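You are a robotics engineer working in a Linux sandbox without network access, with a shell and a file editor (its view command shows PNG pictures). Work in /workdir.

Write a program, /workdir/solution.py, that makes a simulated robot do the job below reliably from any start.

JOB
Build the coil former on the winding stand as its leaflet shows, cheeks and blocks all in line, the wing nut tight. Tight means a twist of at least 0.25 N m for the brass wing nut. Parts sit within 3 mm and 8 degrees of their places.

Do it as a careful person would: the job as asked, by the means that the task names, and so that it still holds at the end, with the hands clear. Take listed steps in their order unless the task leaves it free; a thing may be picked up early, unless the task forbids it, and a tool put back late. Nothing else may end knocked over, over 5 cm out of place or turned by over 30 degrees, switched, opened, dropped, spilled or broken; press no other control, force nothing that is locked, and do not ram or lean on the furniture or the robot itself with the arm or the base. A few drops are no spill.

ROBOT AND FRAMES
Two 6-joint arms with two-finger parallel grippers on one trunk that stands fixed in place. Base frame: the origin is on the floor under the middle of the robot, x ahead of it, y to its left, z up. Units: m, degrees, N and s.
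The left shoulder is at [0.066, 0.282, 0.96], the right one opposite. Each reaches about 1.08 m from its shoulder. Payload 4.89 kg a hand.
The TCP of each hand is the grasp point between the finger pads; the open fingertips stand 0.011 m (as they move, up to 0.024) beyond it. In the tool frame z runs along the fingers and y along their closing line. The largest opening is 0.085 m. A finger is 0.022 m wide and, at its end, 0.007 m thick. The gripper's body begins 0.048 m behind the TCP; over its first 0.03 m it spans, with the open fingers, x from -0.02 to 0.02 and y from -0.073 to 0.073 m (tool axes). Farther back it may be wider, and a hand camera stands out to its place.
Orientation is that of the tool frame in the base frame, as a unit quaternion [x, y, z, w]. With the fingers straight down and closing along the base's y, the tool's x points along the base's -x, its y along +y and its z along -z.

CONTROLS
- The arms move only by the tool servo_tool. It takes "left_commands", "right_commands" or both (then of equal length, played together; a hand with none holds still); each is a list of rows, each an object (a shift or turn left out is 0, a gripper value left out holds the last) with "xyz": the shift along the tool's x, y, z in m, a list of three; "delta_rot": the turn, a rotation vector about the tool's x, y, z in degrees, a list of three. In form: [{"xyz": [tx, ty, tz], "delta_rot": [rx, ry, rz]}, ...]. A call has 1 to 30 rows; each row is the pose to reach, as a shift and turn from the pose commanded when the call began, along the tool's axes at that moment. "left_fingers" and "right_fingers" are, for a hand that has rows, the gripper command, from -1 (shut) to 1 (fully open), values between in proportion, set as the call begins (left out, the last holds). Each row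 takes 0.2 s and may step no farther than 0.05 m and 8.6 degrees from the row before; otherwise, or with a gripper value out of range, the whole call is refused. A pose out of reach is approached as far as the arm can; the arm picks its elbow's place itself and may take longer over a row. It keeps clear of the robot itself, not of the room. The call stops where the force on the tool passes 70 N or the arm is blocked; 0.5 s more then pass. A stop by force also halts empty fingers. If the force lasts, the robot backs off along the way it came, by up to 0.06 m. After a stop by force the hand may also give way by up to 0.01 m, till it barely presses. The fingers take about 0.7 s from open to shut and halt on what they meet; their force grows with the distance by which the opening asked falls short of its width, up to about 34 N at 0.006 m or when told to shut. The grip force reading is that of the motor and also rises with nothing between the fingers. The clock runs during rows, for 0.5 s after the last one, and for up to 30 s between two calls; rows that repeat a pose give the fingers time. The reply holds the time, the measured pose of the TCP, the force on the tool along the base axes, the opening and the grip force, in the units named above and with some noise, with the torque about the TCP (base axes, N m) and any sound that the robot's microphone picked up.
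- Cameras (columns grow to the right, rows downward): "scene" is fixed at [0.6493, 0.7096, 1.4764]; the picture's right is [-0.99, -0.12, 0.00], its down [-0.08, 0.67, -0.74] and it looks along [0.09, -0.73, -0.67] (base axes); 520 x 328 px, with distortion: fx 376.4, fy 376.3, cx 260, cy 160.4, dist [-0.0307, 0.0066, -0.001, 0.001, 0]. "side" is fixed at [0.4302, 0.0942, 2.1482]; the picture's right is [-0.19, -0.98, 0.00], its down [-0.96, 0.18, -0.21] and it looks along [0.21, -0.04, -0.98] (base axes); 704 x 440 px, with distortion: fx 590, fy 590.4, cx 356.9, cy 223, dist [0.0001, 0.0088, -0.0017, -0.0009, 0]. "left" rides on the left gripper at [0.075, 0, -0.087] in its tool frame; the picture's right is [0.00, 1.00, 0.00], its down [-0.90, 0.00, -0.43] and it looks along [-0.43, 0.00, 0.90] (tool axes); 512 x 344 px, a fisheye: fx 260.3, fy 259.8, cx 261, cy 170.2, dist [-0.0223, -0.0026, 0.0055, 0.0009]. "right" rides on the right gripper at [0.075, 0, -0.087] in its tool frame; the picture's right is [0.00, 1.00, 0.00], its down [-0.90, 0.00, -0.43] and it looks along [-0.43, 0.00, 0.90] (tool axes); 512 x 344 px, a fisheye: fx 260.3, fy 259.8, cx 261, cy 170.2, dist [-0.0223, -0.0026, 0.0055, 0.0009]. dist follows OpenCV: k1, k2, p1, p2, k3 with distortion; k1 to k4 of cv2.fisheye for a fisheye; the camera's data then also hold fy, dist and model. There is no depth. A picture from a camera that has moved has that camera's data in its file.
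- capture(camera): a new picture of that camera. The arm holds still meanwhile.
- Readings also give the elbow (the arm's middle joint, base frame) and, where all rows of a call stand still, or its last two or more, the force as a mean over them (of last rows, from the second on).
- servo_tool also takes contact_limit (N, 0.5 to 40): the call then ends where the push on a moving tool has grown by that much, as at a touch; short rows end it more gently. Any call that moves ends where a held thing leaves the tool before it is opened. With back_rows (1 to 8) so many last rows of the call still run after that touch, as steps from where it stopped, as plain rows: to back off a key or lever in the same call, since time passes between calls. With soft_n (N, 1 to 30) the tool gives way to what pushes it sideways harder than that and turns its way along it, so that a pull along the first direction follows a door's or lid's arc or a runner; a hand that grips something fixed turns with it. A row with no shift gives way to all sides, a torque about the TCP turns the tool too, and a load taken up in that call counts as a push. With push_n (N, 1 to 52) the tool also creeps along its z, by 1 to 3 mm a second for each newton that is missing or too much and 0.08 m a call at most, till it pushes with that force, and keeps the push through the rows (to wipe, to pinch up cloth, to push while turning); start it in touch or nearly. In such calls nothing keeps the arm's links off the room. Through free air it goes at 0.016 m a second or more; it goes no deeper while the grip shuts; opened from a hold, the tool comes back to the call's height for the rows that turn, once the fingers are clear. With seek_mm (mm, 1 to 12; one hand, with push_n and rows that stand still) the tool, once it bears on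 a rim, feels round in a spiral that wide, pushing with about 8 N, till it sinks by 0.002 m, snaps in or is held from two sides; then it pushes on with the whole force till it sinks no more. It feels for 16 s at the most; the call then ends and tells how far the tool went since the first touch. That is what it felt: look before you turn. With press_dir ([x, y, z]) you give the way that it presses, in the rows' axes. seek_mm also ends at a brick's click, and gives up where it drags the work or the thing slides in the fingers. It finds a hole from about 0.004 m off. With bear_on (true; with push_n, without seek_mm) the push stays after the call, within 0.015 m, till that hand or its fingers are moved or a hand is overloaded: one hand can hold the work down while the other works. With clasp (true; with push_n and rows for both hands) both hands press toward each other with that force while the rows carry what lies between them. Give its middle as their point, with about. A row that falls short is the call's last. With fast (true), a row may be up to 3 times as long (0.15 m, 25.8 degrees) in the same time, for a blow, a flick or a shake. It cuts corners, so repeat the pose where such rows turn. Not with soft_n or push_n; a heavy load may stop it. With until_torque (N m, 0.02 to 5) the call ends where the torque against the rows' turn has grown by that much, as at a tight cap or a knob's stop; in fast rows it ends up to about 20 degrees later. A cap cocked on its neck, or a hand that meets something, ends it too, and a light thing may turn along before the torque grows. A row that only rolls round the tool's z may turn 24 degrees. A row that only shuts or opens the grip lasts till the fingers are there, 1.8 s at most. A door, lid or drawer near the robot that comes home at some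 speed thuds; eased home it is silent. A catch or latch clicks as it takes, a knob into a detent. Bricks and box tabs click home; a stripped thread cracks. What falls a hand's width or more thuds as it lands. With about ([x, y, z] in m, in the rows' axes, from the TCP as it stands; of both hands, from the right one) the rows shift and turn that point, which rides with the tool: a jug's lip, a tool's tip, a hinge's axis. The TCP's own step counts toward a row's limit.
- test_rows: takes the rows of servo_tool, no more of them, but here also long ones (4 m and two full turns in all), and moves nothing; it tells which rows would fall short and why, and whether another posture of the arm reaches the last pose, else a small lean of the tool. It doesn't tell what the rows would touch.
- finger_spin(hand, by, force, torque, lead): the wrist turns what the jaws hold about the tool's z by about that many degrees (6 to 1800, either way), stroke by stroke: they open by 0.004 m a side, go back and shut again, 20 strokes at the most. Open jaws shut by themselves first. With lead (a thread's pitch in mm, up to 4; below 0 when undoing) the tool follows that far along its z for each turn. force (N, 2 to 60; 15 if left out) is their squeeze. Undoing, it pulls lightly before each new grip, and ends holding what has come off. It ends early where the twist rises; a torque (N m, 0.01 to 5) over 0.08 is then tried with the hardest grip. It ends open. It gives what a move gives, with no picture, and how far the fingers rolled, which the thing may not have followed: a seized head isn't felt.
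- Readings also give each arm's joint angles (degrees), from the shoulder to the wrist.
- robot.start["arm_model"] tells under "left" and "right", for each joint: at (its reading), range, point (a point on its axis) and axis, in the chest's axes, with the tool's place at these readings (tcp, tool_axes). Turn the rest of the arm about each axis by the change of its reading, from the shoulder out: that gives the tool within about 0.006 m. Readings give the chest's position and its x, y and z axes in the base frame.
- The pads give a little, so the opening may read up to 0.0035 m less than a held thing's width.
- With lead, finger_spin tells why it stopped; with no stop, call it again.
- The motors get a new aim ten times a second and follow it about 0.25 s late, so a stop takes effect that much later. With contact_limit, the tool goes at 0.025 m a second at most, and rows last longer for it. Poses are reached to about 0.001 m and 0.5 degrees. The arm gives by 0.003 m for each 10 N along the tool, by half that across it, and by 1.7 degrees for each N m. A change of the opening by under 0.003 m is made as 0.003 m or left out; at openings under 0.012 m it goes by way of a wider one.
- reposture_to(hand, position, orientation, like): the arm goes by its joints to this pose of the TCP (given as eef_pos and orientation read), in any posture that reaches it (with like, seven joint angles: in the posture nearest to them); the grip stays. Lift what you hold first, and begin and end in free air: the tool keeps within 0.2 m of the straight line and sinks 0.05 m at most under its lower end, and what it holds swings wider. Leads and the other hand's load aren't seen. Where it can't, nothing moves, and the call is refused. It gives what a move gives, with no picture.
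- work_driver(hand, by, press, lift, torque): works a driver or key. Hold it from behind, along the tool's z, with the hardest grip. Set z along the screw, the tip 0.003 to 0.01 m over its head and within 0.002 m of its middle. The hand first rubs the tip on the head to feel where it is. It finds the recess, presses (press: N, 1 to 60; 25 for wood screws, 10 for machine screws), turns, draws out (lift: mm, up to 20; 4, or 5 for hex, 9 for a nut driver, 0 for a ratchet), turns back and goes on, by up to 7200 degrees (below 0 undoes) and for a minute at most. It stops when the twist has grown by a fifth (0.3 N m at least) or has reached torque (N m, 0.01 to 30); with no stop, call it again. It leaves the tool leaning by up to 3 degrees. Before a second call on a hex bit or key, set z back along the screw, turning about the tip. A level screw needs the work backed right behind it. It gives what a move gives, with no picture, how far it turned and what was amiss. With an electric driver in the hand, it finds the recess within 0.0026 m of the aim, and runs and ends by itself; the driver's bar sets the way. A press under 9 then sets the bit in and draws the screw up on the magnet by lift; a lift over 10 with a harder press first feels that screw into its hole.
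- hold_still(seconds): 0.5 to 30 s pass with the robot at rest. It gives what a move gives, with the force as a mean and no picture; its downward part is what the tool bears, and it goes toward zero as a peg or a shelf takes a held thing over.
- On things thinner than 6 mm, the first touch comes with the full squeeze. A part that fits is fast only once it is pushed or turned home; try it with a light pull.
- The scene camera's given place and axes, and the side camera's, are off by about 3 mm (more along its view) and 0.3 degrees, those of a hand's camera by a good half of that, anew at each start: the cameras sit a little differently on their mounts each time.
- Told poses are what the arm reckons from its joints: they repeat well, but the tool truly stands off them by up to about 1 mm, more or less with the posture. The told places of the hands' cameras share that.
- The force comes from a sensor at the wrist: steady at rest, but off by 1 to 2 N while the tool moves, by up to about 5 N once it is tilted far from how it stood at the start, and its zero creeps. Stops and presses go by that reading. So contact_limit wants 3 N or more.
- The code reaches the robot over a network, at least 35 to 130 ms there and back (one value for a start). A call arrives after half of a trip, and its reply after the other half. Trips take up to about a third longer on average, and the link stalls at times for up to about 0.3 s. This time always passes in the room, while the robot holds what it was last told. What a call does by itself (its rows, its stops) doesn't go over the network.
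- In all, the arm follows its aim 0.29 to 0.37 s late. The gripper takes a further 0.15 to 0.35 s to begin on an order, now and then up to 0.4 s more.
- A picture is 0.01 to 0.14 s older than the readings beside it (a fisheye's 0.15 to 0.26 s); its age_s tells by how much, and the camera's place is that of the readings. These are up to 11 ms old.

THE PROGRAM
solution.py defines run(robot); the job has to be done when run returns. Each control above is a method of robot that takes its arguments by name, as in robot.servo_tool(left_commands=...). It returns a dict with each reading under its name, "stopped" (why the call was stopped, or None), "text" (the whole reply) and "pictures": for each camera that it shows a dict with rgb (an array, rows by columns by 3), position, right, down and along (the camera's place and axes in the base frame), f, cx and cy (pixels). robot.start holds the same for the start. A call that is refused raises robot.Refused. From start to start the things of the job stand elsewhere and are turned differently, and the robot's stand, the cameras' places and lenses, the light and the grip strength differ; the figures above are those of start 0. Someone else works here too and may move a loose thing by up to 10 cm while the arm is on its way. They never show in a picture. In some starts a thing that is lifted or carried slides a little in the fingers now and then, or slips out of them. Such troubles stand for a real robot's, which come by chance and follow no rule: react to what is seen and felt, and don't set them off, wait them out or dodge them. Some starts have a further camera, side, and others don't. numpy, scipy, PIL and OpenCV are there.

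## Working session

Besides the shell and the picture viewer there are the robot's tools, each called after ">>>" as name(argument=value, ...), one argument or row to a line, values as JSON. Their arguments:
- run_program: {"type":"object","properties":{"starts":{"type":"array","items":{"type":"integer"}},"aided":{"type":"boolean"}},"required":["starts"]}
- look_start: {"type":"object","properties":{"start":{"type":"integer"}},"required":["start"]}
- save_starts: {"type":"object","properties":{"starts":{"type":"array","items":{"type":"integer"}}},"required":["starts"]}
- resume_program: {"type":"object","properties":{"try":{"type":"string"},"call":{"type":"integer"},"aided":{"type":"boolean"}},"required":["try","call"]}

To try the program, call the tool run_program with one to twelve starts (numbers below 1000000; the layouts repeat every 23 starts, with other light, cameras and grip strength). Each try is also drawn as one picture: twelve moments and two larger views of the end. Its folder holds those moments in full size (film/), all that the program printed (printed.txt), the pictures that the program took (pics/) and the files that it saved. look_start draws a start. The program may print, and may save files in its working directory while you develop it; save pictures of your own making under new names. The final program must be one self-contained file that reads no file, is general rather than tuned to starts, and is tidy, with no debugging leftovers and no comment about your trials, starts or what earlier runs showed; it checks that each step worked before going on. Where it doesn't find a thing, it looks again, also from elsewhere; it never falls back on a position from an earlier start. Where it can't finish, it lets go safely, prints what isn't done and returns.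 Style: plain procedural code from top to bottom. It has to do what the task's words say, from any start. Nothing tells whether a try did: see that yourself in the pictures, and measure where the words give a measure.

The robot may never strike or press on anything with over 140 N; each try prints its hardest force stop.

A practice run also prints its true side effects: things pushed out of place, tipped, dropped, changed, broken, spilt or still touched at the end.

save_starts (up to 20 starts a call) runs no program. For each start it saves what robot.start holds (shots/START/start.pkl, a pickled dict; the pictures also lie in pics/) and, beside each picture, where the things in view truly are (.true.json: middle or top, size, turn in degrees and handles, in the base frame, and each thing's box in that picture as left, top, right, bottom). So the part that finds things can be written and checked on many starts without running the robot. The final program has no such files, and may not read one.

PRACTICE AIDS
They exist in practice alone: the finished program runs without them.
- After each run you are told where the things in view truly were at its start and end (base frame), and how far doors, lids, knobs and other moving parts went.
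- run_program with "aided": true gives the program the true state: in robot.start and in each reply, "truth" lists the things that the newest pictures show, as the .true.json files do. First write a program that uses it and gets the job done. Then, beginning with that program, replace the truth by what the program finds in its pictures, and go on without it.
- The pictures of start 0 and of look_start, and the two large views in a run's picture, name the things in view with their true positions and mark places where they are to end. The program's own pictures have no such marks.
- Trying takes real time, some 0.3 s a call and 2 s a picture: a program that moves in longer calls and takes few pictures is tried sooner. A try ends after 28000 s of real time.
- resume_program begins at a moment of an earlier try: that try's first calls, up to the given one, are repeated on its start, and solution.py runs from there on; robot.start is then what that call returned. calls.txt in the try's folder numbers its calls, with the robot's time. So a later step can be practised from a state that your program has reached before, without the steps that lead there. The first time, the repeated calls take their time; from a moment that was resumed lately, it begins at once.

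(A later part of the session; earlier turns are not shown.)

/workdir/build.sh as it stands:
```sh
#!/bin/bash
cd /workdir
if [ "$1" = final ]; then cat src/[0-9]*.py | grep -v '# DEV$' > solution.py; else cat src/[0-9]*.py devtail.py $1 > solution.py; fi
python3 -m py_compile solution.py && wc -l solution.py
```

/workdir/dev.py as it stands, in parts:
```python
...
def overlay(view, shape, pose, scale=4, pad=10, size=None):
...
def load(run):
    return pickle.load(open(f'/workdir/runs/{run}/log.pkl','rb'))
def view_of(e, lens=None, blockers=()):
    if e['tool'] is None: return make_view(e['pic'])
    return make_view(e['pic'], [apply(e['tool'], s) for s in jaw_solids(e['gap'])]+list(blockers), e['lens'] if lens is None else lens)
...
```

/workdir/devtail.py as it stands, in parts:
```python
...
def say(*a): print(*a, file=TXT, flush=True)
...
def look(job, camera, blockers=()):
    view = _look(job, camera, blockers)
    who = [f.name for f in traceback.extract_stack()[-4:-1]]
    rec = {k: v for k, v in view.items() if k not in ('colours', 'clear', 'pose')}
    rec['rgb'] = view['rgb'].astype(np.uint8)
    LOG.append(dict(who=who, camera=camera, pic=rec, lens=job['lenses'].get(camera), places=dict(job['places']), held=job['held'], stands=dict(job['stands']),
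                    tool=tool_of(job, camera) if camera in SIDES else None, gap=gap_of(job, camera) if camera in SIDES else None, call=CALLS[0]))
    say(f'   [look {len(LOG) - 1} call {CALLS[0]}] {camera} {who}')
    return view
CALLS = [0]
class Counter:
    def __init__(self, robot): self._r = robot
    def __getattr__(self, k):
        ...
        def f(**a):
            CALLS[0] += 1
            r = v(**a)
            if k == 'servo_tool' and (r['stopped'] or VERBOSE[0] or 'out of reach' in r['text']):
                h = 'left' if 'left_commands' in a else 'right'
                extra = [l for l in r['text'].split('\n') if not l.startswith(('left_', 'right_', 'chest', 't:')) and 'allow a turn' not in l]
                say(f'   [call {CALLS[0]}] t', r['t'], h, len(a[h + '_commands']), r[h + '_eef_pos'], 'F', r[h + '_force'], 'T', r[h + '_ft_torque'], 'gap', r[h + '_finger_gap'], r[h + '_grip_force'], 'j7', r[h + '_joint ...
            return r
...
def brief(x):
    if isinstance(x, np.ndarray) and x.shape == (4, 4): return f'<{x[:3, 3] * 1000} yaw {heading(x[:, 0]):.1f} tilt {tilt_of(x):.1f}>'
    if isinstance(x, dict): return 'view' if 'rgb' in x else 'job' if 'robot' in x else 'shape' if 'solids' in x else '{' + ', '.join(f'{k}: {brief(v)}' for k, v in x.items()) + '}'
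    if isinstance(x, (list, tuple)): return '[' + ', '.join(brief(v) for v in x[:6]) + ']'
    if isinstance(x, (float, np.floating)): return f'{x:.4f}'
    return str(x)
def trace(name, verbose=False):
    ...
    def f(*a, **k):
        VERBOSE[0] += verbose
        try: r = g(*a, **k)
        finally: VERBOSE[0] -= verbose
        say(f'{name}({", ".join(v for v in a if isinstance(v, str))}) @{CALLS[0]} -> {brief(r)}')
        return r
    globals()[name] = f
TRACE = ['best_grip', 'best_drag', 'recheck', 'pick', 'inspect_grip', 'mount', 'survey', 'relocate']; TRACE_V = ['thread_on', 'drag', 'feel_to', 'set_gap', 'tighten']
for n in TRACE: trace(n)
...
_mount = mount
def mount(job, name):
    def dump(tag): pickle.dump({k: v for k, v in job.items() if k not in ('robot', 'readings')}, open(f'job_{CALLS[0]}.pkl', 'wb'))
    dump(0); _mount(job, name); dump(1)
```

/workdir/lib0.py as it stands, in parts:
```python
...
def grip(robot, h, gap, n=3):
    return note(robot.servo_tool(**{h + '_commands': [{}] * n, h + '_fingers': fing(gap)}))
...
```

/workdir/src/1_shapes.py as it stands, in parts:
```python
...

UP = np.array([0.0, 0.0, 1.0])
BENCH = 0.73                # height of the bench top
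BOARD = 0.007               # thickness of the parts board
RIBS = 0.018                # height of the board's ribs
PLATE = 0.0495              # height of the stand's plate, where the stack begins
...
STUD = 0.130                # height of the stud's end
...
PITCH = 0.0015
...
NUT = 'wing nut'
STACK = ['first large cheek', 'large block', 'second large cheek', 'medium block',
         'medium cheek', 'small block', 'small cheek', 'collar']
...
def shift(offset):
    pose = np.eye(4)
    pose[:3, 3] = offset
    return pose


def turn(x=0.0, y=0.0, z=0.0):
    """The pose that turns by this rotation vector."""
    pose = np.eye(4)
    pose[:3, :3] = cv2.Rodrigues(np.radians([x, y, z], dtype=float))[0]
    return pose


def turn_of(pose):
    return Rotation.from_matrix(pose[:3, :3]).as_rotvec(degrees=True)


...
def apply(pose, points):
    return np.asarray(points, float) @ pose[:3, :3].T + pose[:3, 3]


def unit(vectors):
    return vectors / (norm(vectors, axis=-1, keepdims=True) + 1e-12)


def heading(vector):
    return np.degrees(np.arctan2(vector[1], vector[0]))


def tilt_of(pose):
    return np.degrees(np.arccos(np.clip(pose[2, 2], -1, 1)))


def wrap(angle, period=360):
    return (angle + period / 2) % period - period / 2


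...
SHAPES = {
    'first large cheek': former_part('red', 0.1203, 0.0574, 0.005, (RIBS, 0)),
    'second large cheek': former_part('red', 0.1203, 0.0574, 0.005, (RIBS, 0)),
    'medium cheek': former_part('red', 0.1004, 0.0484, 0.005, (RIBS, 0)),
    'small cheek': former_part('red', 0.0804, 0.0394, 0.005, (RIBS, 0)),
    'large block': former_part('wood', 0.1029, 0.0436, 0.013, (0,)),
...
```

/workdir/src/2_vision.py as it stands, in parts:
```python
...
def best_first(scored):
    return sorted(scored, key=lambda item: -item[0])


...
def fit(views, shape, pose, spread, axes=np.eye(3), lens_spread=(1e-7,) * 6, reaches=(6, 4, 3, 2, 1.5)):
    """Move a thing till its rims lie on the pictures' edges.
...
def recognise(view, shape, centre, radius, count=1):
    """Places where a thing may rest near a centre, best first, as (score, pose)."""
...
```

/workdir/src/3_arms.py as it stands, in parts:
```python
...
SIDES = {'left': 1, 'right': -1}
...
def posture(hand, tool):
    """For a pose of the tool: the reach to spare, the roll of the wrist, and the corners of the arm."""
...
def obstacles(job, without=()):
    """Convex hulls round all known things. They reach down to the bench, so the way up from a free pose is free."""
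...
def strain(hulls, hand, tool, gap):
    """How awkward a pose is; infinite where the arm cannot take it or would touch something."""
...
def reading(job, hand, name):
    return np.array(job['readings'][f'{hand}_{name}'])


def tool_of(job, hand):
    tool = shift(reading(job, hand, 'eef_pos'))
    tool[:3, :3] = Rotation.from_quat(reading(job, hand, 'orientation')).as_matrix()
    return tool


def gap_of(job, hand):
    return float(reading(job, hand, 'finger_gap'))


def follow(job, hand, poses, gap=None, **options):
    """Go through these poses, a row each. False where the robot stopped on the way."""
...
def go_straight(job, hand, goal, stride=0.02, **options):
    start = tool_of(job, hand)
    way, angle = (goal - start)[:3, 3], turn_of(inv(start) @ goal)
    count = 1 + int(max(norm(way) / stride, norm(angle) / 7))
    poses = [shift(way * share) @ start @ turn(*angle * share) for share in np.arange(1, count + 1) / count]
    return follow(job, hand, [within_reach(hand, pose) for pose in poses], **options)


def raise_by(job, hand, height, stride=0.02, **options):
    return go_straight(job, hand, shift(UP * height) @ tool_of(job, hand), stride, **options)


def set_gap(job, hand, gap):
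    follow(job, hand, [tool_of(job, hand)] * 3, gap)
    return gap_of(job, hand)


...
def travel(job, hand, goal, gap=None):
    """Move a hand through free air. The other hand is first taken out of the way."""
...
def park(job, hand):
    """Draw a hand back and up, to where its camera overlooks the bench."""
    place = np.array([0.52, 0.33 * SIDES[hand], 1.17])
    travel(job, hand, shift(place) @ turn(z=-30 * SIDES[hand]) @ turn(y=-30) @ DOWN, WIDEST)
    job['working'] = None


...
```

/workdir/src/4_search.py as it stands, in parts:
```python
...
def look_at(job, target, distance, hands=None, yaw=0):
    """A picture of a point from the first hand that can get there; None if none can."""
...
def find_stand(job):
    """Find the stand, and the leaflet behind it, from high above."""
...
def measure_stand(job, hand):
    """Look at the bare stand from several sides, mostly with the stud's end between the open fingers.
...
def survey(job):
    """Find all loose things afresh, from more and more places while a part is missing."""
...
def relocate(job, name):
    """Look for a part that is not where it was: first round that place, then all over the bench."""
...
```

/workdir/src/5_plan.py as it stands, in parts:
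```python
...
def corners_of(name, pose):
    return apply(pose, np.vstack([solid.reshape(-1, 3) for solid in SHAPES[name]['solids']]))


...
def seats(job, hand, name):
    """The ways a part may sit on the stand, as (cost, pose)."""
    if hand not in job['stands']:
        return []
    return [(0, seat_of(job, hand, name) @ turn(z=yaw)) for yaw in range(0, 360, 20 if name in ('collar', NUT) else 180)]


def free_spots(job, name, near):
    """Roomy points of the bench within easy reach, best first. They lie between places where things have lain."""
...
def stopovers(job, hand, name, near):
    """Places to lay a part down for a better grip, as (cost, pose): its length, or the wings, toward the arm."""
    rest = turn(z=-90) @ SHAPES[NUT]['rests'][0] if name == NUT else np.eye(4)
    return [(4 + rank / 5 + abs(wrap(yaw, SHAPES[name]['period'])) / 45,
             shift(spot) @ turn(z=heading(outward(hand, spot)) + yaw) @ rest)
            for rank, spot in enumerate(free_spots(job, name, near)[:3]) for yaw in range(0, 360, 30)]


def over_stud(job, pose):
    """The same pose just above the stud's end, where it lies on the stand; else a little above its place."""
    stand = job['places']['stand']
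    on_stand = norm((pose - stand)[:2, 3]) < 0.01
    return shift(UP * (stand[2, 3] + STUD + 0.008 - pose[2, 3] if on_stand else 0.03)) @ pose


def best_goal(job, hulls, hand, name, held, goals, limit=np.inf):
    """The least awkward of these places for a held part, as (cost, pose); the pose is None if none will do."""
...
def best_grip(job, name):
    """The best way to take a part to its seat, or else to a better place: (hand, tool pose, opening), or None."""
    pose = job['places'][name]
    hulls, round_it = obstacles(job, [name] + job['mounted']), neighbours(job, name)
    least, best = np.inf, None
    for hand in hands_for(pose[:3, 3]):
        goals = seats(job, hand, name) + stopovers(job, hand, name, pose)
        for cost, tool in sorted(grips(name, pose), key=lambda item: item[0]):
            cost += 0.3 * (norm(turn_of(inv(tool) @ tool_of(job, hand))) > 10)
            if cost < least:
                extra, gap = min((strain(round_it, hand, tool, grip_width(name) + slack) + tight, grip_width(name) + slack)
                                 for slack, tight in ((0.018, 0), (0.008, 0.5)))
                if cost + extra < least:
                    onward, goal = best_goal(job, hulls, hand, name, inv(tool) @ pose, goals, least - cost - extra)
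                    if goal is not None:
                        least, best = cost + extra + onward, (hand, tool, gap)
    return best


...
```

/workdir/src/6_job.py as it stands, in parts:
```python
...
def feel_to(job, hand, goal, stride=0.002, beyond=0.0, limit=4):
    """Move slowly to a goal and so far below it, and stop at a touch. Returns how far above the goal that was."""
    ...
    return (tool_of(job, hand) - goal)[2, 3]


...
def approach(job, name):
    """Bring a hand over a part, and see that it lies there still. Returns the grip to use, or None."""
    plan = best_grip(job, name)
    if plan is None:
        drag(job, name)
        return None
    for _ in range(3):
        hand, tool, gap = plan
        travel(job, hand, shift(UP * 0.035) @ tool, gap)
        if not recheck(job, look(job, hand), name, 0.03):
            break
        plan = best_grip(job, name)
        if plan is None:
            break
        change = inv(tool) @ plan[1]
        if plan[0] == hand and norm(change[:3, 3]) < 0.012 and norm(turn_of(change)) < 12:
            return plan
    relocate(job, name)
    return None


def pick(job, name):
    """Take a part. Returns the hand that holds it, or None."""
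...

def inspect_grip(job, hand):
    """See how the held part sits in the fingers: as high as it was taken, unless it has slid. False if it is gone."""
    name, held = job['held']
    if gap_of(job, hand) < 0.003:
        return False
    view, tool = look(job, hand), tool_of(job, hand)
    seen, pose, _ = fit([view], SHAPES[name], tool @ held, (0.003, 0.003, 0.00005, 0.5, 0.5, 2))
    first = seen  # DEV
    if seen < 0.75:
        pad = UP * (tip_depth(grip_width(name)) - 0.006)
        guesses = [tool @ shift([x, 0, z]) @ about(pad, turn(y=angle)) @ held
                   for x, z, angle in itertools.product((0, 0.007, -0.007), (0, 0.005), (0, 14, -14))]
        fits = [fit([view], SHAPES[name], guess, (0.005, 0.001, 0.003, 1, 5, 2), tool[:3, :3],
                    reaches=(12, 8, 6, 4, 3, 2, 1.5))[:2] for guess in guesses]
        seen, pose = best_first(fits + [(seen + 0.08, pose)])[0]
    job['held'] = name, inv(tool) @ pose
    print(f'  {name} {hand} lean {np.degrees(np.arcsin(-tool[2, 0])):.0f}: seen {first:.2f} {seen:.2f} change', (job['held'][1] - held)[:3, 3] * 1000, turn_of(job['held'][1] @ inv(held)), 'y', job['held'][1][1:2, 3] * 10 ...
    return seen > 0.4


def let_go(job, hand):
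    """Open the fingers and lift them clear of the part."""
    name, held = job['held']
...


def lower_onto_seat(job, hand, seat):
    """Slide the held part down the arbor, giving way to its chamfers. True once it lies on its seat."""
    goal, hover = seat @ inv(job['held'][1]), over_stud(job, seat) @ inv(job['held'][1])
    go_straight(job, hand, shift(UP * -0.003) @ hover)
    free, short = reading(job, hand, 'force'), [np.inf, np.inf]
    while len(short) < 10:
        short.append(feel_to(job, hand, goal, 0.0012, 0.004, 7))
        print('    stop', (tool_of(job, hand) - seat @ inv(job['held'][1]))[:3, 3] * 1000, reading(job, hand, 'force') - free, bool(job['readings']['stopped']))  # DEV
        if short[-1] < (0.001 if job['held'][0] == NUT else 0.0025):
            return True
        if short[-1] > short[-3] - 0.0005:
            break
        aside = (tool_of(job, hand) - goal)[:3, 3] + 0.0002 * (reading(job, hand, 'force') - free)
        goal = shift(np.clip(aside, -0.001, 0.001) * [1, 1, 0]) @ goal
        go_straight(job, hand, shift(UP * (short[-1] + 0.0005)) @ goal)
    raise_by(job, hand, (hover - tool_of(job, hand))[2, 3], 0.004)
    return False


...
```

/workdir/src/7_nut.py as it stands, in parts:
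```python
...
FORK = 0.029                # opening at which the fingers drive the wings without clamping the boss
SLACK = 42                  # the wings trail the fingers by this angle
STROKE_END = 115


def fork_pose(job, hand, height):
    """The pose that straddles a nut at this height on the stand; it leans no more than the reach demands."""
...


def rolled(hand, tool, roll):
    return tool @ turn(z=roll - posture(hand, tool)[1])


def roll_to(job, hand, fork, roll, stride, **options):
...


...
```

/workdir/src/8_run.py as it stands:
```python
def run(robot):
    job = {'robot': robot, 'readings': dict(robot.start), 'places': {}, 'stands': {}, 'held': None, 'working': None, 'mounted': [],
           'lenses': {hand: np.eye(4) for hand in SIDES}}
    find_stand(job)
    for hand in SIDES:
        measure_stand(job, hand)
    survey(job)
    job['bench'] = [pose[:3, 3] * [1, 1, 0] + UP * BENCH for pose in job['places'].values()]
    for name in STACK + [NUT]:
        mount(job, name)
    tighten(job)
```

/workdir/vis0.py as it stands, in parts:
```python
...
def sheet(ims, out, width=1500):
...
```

```bash
cd /workdir && cat > ed.py <<'E'
import re,glob
def rep(name,new):
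    for f in sorted(glob.glob('/workdir/src/*.py')):
        s=open(f).read()
        m=re.search(r'^def '+name+r'\(.*?\n\n\n|^def '+name+r'\(.*\Z',s,re.S|re.M)
        if m:
            open(f,'w').write(s[:m.start()]+(new.strip('\n')+('\n\n\n' if m.group().endswith('\n\n\n') else '\n') if new else '')+s[m.end():]); return
    raise KeyError(name)
def sub(old,new):
    hits=[f for f in sorted(glob.glob('/workdir/src/*.py')) if old in open(f).read()]
    assert len(hits)==1 and open(hits[0]).read().count(old)==1,(old,hits)
    s=open(hits[0]).read(); open(hits[0],'w').write(s.replace(old,new))
E
python3 - <<'E'
from ed import *
rep('lower_onto_seat','''
def lower_onto_seat(job, hand, seat, may_seek):
    """Slide the held part down the arbor, giving way to its chamfers. True once it lies on its seat."""
    name, held = job['held']
    goal, hover = seat @ inv(held), over_stud(job, seat) @ inv(held)
    go_straight(job, hand, hover, 0.006)
    free, short = reading(job, hand, 'force'), [np.inf, np.inf]
    while len(short) < 10 and holds(job, hand):
        short.append(feel_to(job, hand, goal, 0.0012, 0.004, 7))
        print('    stop', (tool_of(job, hand) - seat @ inv(held))[:3, 3] * 1000, reading(job, hand, 'force') - free, bool(job['readings']['stopped']))  # DEV
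        if short[-1] < (0.0015 if name == NUT else 0.0025) and holds(job, hand):
            return True
        if short[-1] > short[-3] - 0.0005:
            if not may_seek:
                break
            may_seek = False
            follow(job, hand, [tool_of(job, hand)] * 3, push_n=8, seek_mm=4, press_dir=(-goal[2, :3]).tolist())
            goal = shift((tool_of(job, hand) - goal)[:3, 3] * LEVEL) @ goal
        aside = (tool_of(job, hand) - goal)[:3, 3] + 0.0002 * (reading(job, hand, 'force') - free)
        goal = shift(np.clip(aside, -0.001, 0.001) * LEVEL) @ goal
        go_straight(job, hand, shift(UP * ((tool_of(job, hand) - goal)[2, 3] + 0.0005)) @ goal)
    raise_by(job, hand, (hover - tool_of(job, hand))[2, 3] + 0.004, 0.004)
    return False
''')
rep('thread_on','''
def put_down(job, hand):
    """Lay the held part on a free spot of the bench, turned for a good grip if the hand can do that."""
    name, held = job['held']
    now = tool_of(job, hand) @ held
    if holds(job, hand):
        goal = best_goal(job, obstacles(job), hand, name, held, stopovers(job, hand, name, now))[1]
        if goal is None:
            foot = np.r_[now[:2, 3], corners_of(name, now)[:, 2].min()]
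            goal = shift(free_spots(job, name, now)[0] - foot) @ now
        travel(job, hand, shift(UP * 0.035) @ goal @ inv(held))
        feel_to(job, hand, goal @ inv(held), beyond=0.004)
        let_go(job, hand)
    job['held'] = None


def deliver(job, hand):
    """Thread the held part onto the stand. False where it was lost, or had to be laid down for another grip."""
    name, missed = job['held'][0], False
    for _ in range(5):
        held = job['held'][1]
        seat = best_goal(job, obstacles(job, job['mounted']), hand, name, held, seats(job, hand, name))[1]
        if seat is None or not holds(job, hand):
            break
        travel(job, hand, shift(UP * 0.02) @ over_stud(job, seat) @ inv(held))
        if not inspect_grip(job, hand):
            break
        if is_near(held, job['held'][1], 0.005, 5):
            if lower_onto_seat(job, hand, seat, missed):
                let_go(job, hand)
                return True
            missed = True
    put_down(job, hand)
    return False
''')
rep('mount','''
def mount(job, name):
    """Bring a part to its seat on the stand."""
    for _ in range(12):
        if name not in job['places']:
            relocate(job, name)
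        hand = pick(job, name)
        if hand and deliver(job, hand):
            job['mounted'].append(name)
            return
    raise RuntimeError(f'the {name} would not go onto the stand')
''')
sub("def inspect_grip(","def holds(job, hand):\n    return gap_of(job, hand) > 0.003\n\n\ndef inspect_grip(")
sub("    if gap_of(job, hand) < 0.003:\n","    if not holds(job, hand):\n")
sub("""        change = inv(tool) @ plan[1]
        if plan[0] == hand and norm(change[:3, 3]) < 0.012 and norm(turn_of(change)) < 12:
""","""        if plan[0] == hand and is_near(tool, plan[1], 0.012, 12):
""")
sub("def unit(","def is_near(one, two, distance, angle):\n    return norm((one - two)[:3, 3]) < distance and norm(turn_of(inv(one) @ two)) < angle\n\n\ndef unit(")
sub("UP = np.array([0.0, 0.0, 1.0])\n","UP = np.array([0.0, 0.0, 1.0])\nLEVEL = np.array([1.0, 1.0, 0.0])\n")
sub("STUD + 0.008 - pose","STUD + 0.006 - pose")
sub("(norm(turn_of(inv(tool) @ tool_of(job, hand))) > 10)","(not is_near(tool, tool_of(job, hand), 0.06, 8))")
rep('tighten','''
def see_nut(job, hand):
    """Look how the nut sits on the stud. Returns its height on the stand, or None if it is not there."""
    stand = job['stands'][hand]
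    for yaw in (0, 60, -60):
        view = look_at(job, apply(stand, UP * STUD), 0.13, [hand], yaw)
        fits = [fit([view], SHAPES[NUT], stand @ shift(UP * height) @ turn(z=wings),
                    (0.0001, 0.0001, 0.003, 0.3, 0.3, 10))[:2]
                for height in np.linspace(STACK_TOP, STUD, 3) for wings in range(0, 180, 15) if view]
        seen, pose = best_first(fits + [(0, None)])[0]
        print(f'  see_nut {seen:.2f}', brief(inv(stand) @ pose))  # DEV
        if seen > 0.45:
            job['places'][NUT] = pose
            return (inv(stand) @ pose)[2, 3]
    return None


def twist_home(job, hand, fork, idle):
    """Turn on by single degrees till the wrist feels the full twist. False if the nut still runs freely."""
    for step in range(25):
        follow(job, hand, [rolled(hand, fork, posture(hand, tool_of(job, hand))[1] + 1.2)] * 3)
        twist = reading(job, hand, 'ft_torque')[2] - idle
        if twist > TIGHT:
            print('  twist', twist, step)  # DEV
            return True
        if step > 8 and twist < 0.1:
            break
    return False


def run_down(job, hand, height):
    """Screw the nut down by half turns, slowly where it nears the collar. True once it bears the full twist."""
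    fork = fork_pose(job, hand, height)
    wings = posture(hand, fork)[1] + heading((inv(fork) @ job['places'][NUT])[:, 0])
    wings = wrap(wings + 70, 180) - 70
    travel(job, hand, shift(UP * 0.03) @ rolled(hand, fork, wings), CLEAR)
    tight, astride = False, feel_to(job, hand, rolled(hand, fork, wings), 0.003) < 0.003
    while astride and not tight and height > STACK_TOP - 0.003:
        fork, idle = fork_pose(job, hand, max(height, STACK_TOP)), reading(job, hand, 'ft_torque')[2]
        set_gap(job, hand, FORK)
        if not roll_to(job, hand, fork, STROKE_END, 20 if height > STACK_TOP + 0.0025 else 2.5, until_torque=0.3):
            tight = twist_home(job, hand, fork, idle)
        reached = posture(hand, tool_of(job, hand))[1]
        roll_to(job, hand, fork, reached - 10, 20)
        set_gap(job, hand, CLEAR)
        if tight or reached < STROKE_END - 30:
            break
        height -= PITCH * (reached - SLACK - wings) / 360
        wings = reached - SLACK - 180
        roll_to(job, hand, fork, wings, 20)
    raise_by(job, hand, 0.04, 0.012)
    return tight


def fasten_nut(job):
    """Set the nut on the stud and screw it down till it is both tight and seen to sit on the collar."""
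    hand = min(job['stands'], key=lambda hand: fork_cost(job, hand))
    tight = False
    for _ in range(7):
        if NUT not in job['mounted']:
            mount(job, NUT)
        height = see_nut(job, hand)
        if height is None:
            job['mounted'].remove(NUT)
            job['places'].pop(NUT)
        elif tight and height < STACK_TOP + 0.0025:
            return
        else:
            tight = run_down(job, hand, height)
    raise RuntimeError('the wing nut does not come down tight on the collar')
''')
sub("def rolled(","""def fork_cost(job, hand):
    fork = fork_pose(job, hand, STUD)
    hulls = obstacles(job, ['stand', NUT] + STACK)
    return 180 - tilt_of(fork) + max(strain(hulls, hand, rolled(hand, fork, roll), CLEAR) for roll in range(-160, 130, 40))


def rolled(""")
sub("STROKE_END = 115\n","CLEAR = 0.068               # opening at which the fingers pass the wings\nSTROKE_END = 115            # roll of the wrist at the end of a stroke\nTIGHT = 0.45                # twist in N m that the nut is given, well over the 0.25 asked\nSTACK_TOP = PLATE + sum(SHAPES[part]['size'][2] for part in STACK)\n")
open('src/8_run.py','w').write('''# ---------------------------------------------------------------- the job

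def build(job):
    find_stand(job)
    for hand in SIDES:
        measure_stand(job, hand)
    if not job['stands']:
        raise RuntimeError('neither hand gets a clear view of the stand')
    survey(job)
    job['bench'] = [pose[:3, 3] * LEVEL + UP * BENCH for pose in job['places'].values()]
    for name in STACK:
        mount(job, name)
    fasten_nut(job)


def withdraw(job):
    """Lay down what is still held and take the working hand away."""
    hand = job['working']
    if job['held']:
        put_down(job, hand)
    if hand:
        park(job, hand)


def run(robot):
    job = {'robot': robot, 'readings': dict(robot.start),
           'places': {},        # where each thing is, by its name
           'bench': [],         # points that are known to lie on the bench
           'stands': {},        # the stand as each arm sees it
           'lenses': {hand: np.eye(4) for hand in SIDES},
           'working': None,     # the hand that is not parked
           'held': None,        # the name of the part in that hand, and its pose in the tool frame
           'mounted': []}
    try:
        build(job)
        print('The coil former is built and its wing nut is tight.')
    except (RuntimeError, robot.Refused) as trouble:
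        left = [f'mounting the {name}' for name in STACK + [NUT] if name not in job['mounted']]
        print(f"Stopped: {trouble}. Not done: {', '.join(left + ['tightening the wing nut'])}.")
    try:
        withdraw(job)
    except (RuntimeError, robot.Refused) as trouble:
        print(f'The hand could not be taken clear: {trouble}.')
''')
import glob
for f in glob.glob('src/[2-7]*.py'):
    s=open(f).read(); open(f,'w').write(s.replace("* [1, 1, 0]","* LEVEL"))
s=open('devtail.py').read()
s=s.replace("            r = v(**a)\n","            r = v(**a)\n            if k == 'capture': TRUTH[0] = r.get('truth')\n").replace("CALLS = [0]\n","CALLS = [0]; TRUTH = [None]\n").replace("call=CALLS[0]))","call=CALLS[0], truth=TRUTH[0]))")
s=s.replace("['thread_on', 'drag', 'feel_to', 'set_gap', 'tighten']","['deliver', 'drag', 'feel_to', 'set_gap', 'run_down']").replace("'out of reach' in r['text'])","'out of reach' in r['text'] or 'thud' in r['text'])")
s=s.replace("        say(f'{name}(","        if name in ('relocate', 'drag', 'put_down'): print('  *', name, [v for v in a if isinstance(v, str)], CALLS[0])\n        say(f'{name}(").replace("'survey', 'relocate']","'survey', 'relocate', 'put_down']")
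s=s.replace("            if k == 'capture'","            if 'thud' in r['text'] or 'crack' in r['text'] or 'left the' in r['text']: print('  !! call', CALLS[0], [l for l in r['text'].split('\\n') if 'thud' in l or 'crack' in l or 'left the' in l])\n            if k == 'capture'")
open('devtail.py','w').write(s)
E
sed -i 's/^\( *\)print(\(.*# DEV\)$/\1say(\2/' src/6_job.py
cat > t.py <<'E'
exec(open('dev.py').read())
L=load('012_start0'); e=L[40]; v=view_of(e); st=e['stands']['right']
t=time.time()
fits = [fit([v], SHAPES[NUT], st @ shift(UP * h) @ turn(z=w),(0.0001, 0.0001, 0.003, 0.3, 0.3, 10))[:2] for h in np.linspace(STACK_TOP, STUD, 3) for w in range(0, 180, 15)]
print(time.time()-t,[(round(s,2),brief(inv(st)@p)) for s,p in best_first(fits)[:12]])
ims=[overlay(v,SHAPES[NUT],best_first(fits)[0][1],size=600)]
e=L[39]; ims.append(overlay(view_of(e),SHAPES[NUT],e['tool']@e['held'][1],size=600))
e=L[38]; v=view_of(e); r=recognise(v,SHAPES[NUT],e['places'][NUT][:3,3],.03); print([(s,brief(p)) for s,p in r]); ims.append(overlay(v,SHAPES[NUT],r[0][1],size=600))
sheet(ims,'v/a.png',1800)
E
python3 t.py; ./build.sh
```

```text
0.3857889175415039 [(np.float64(0.86), '<[ -0.    0.  127.4] yaw 99.5 tilt 0.0>'), (np.float64(0.86), '<[ -0.   -0.  127.3] yaw 99.5 tilt 0.0>'), (np.float64(0.53), '<[ -0.   -0.  127.5] yaw 132.7 tilt 0.0>'), (np.float64(0.53), '<[ -0.   -0.  127.4] yaw 132.6 tilt 0.0>'), (np.float64(0.53), '<[ -0.   -0.  127.4] yaw 75.1 tilt 0.0>'), (np.float64(0.53), '<[ -0.   -0.  127.5] yaw 75.2 tilt 0.0>'), (np.float64(0.5), '<[ -0.   -0.  127.5] yaw 59.1 tilt 0.0>'), (np.float64(0.49), '<[ -0.    0.  127.5] yaw 85.8 tilt 0.1>'), (np.float64(0.49), '<[ -0.   -0.  127.5] yaw 58.8 tilt 0.0>'), (np.float64(0.46), '<[ -0.   -0.  127.4] yaw 119.4 tilt 0.0>'), (np.float64(0.46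), '<[ -0.   -0.  127.4] yaw 118.3 tilt 0.0>'), (np.float64(0.46), '<[  0.    0.  116.3] yaw 100.4 tilt 0.0>')]
[(np.float64(0.6607677757275204), '<[ 776.9 -356.1  745.8] yaw -103.9 tilt 118.0>'), (np.float64(0.32701110176410364), '<[ 778.  -346.7  741.5] yaw -76.3 tilt 90.0>'), (np.float64(0.11132920573190523), '<[ 774.4 -341.2  730. ] yaw 141.2 tilt 0.0>')]
1300 solution.py
```

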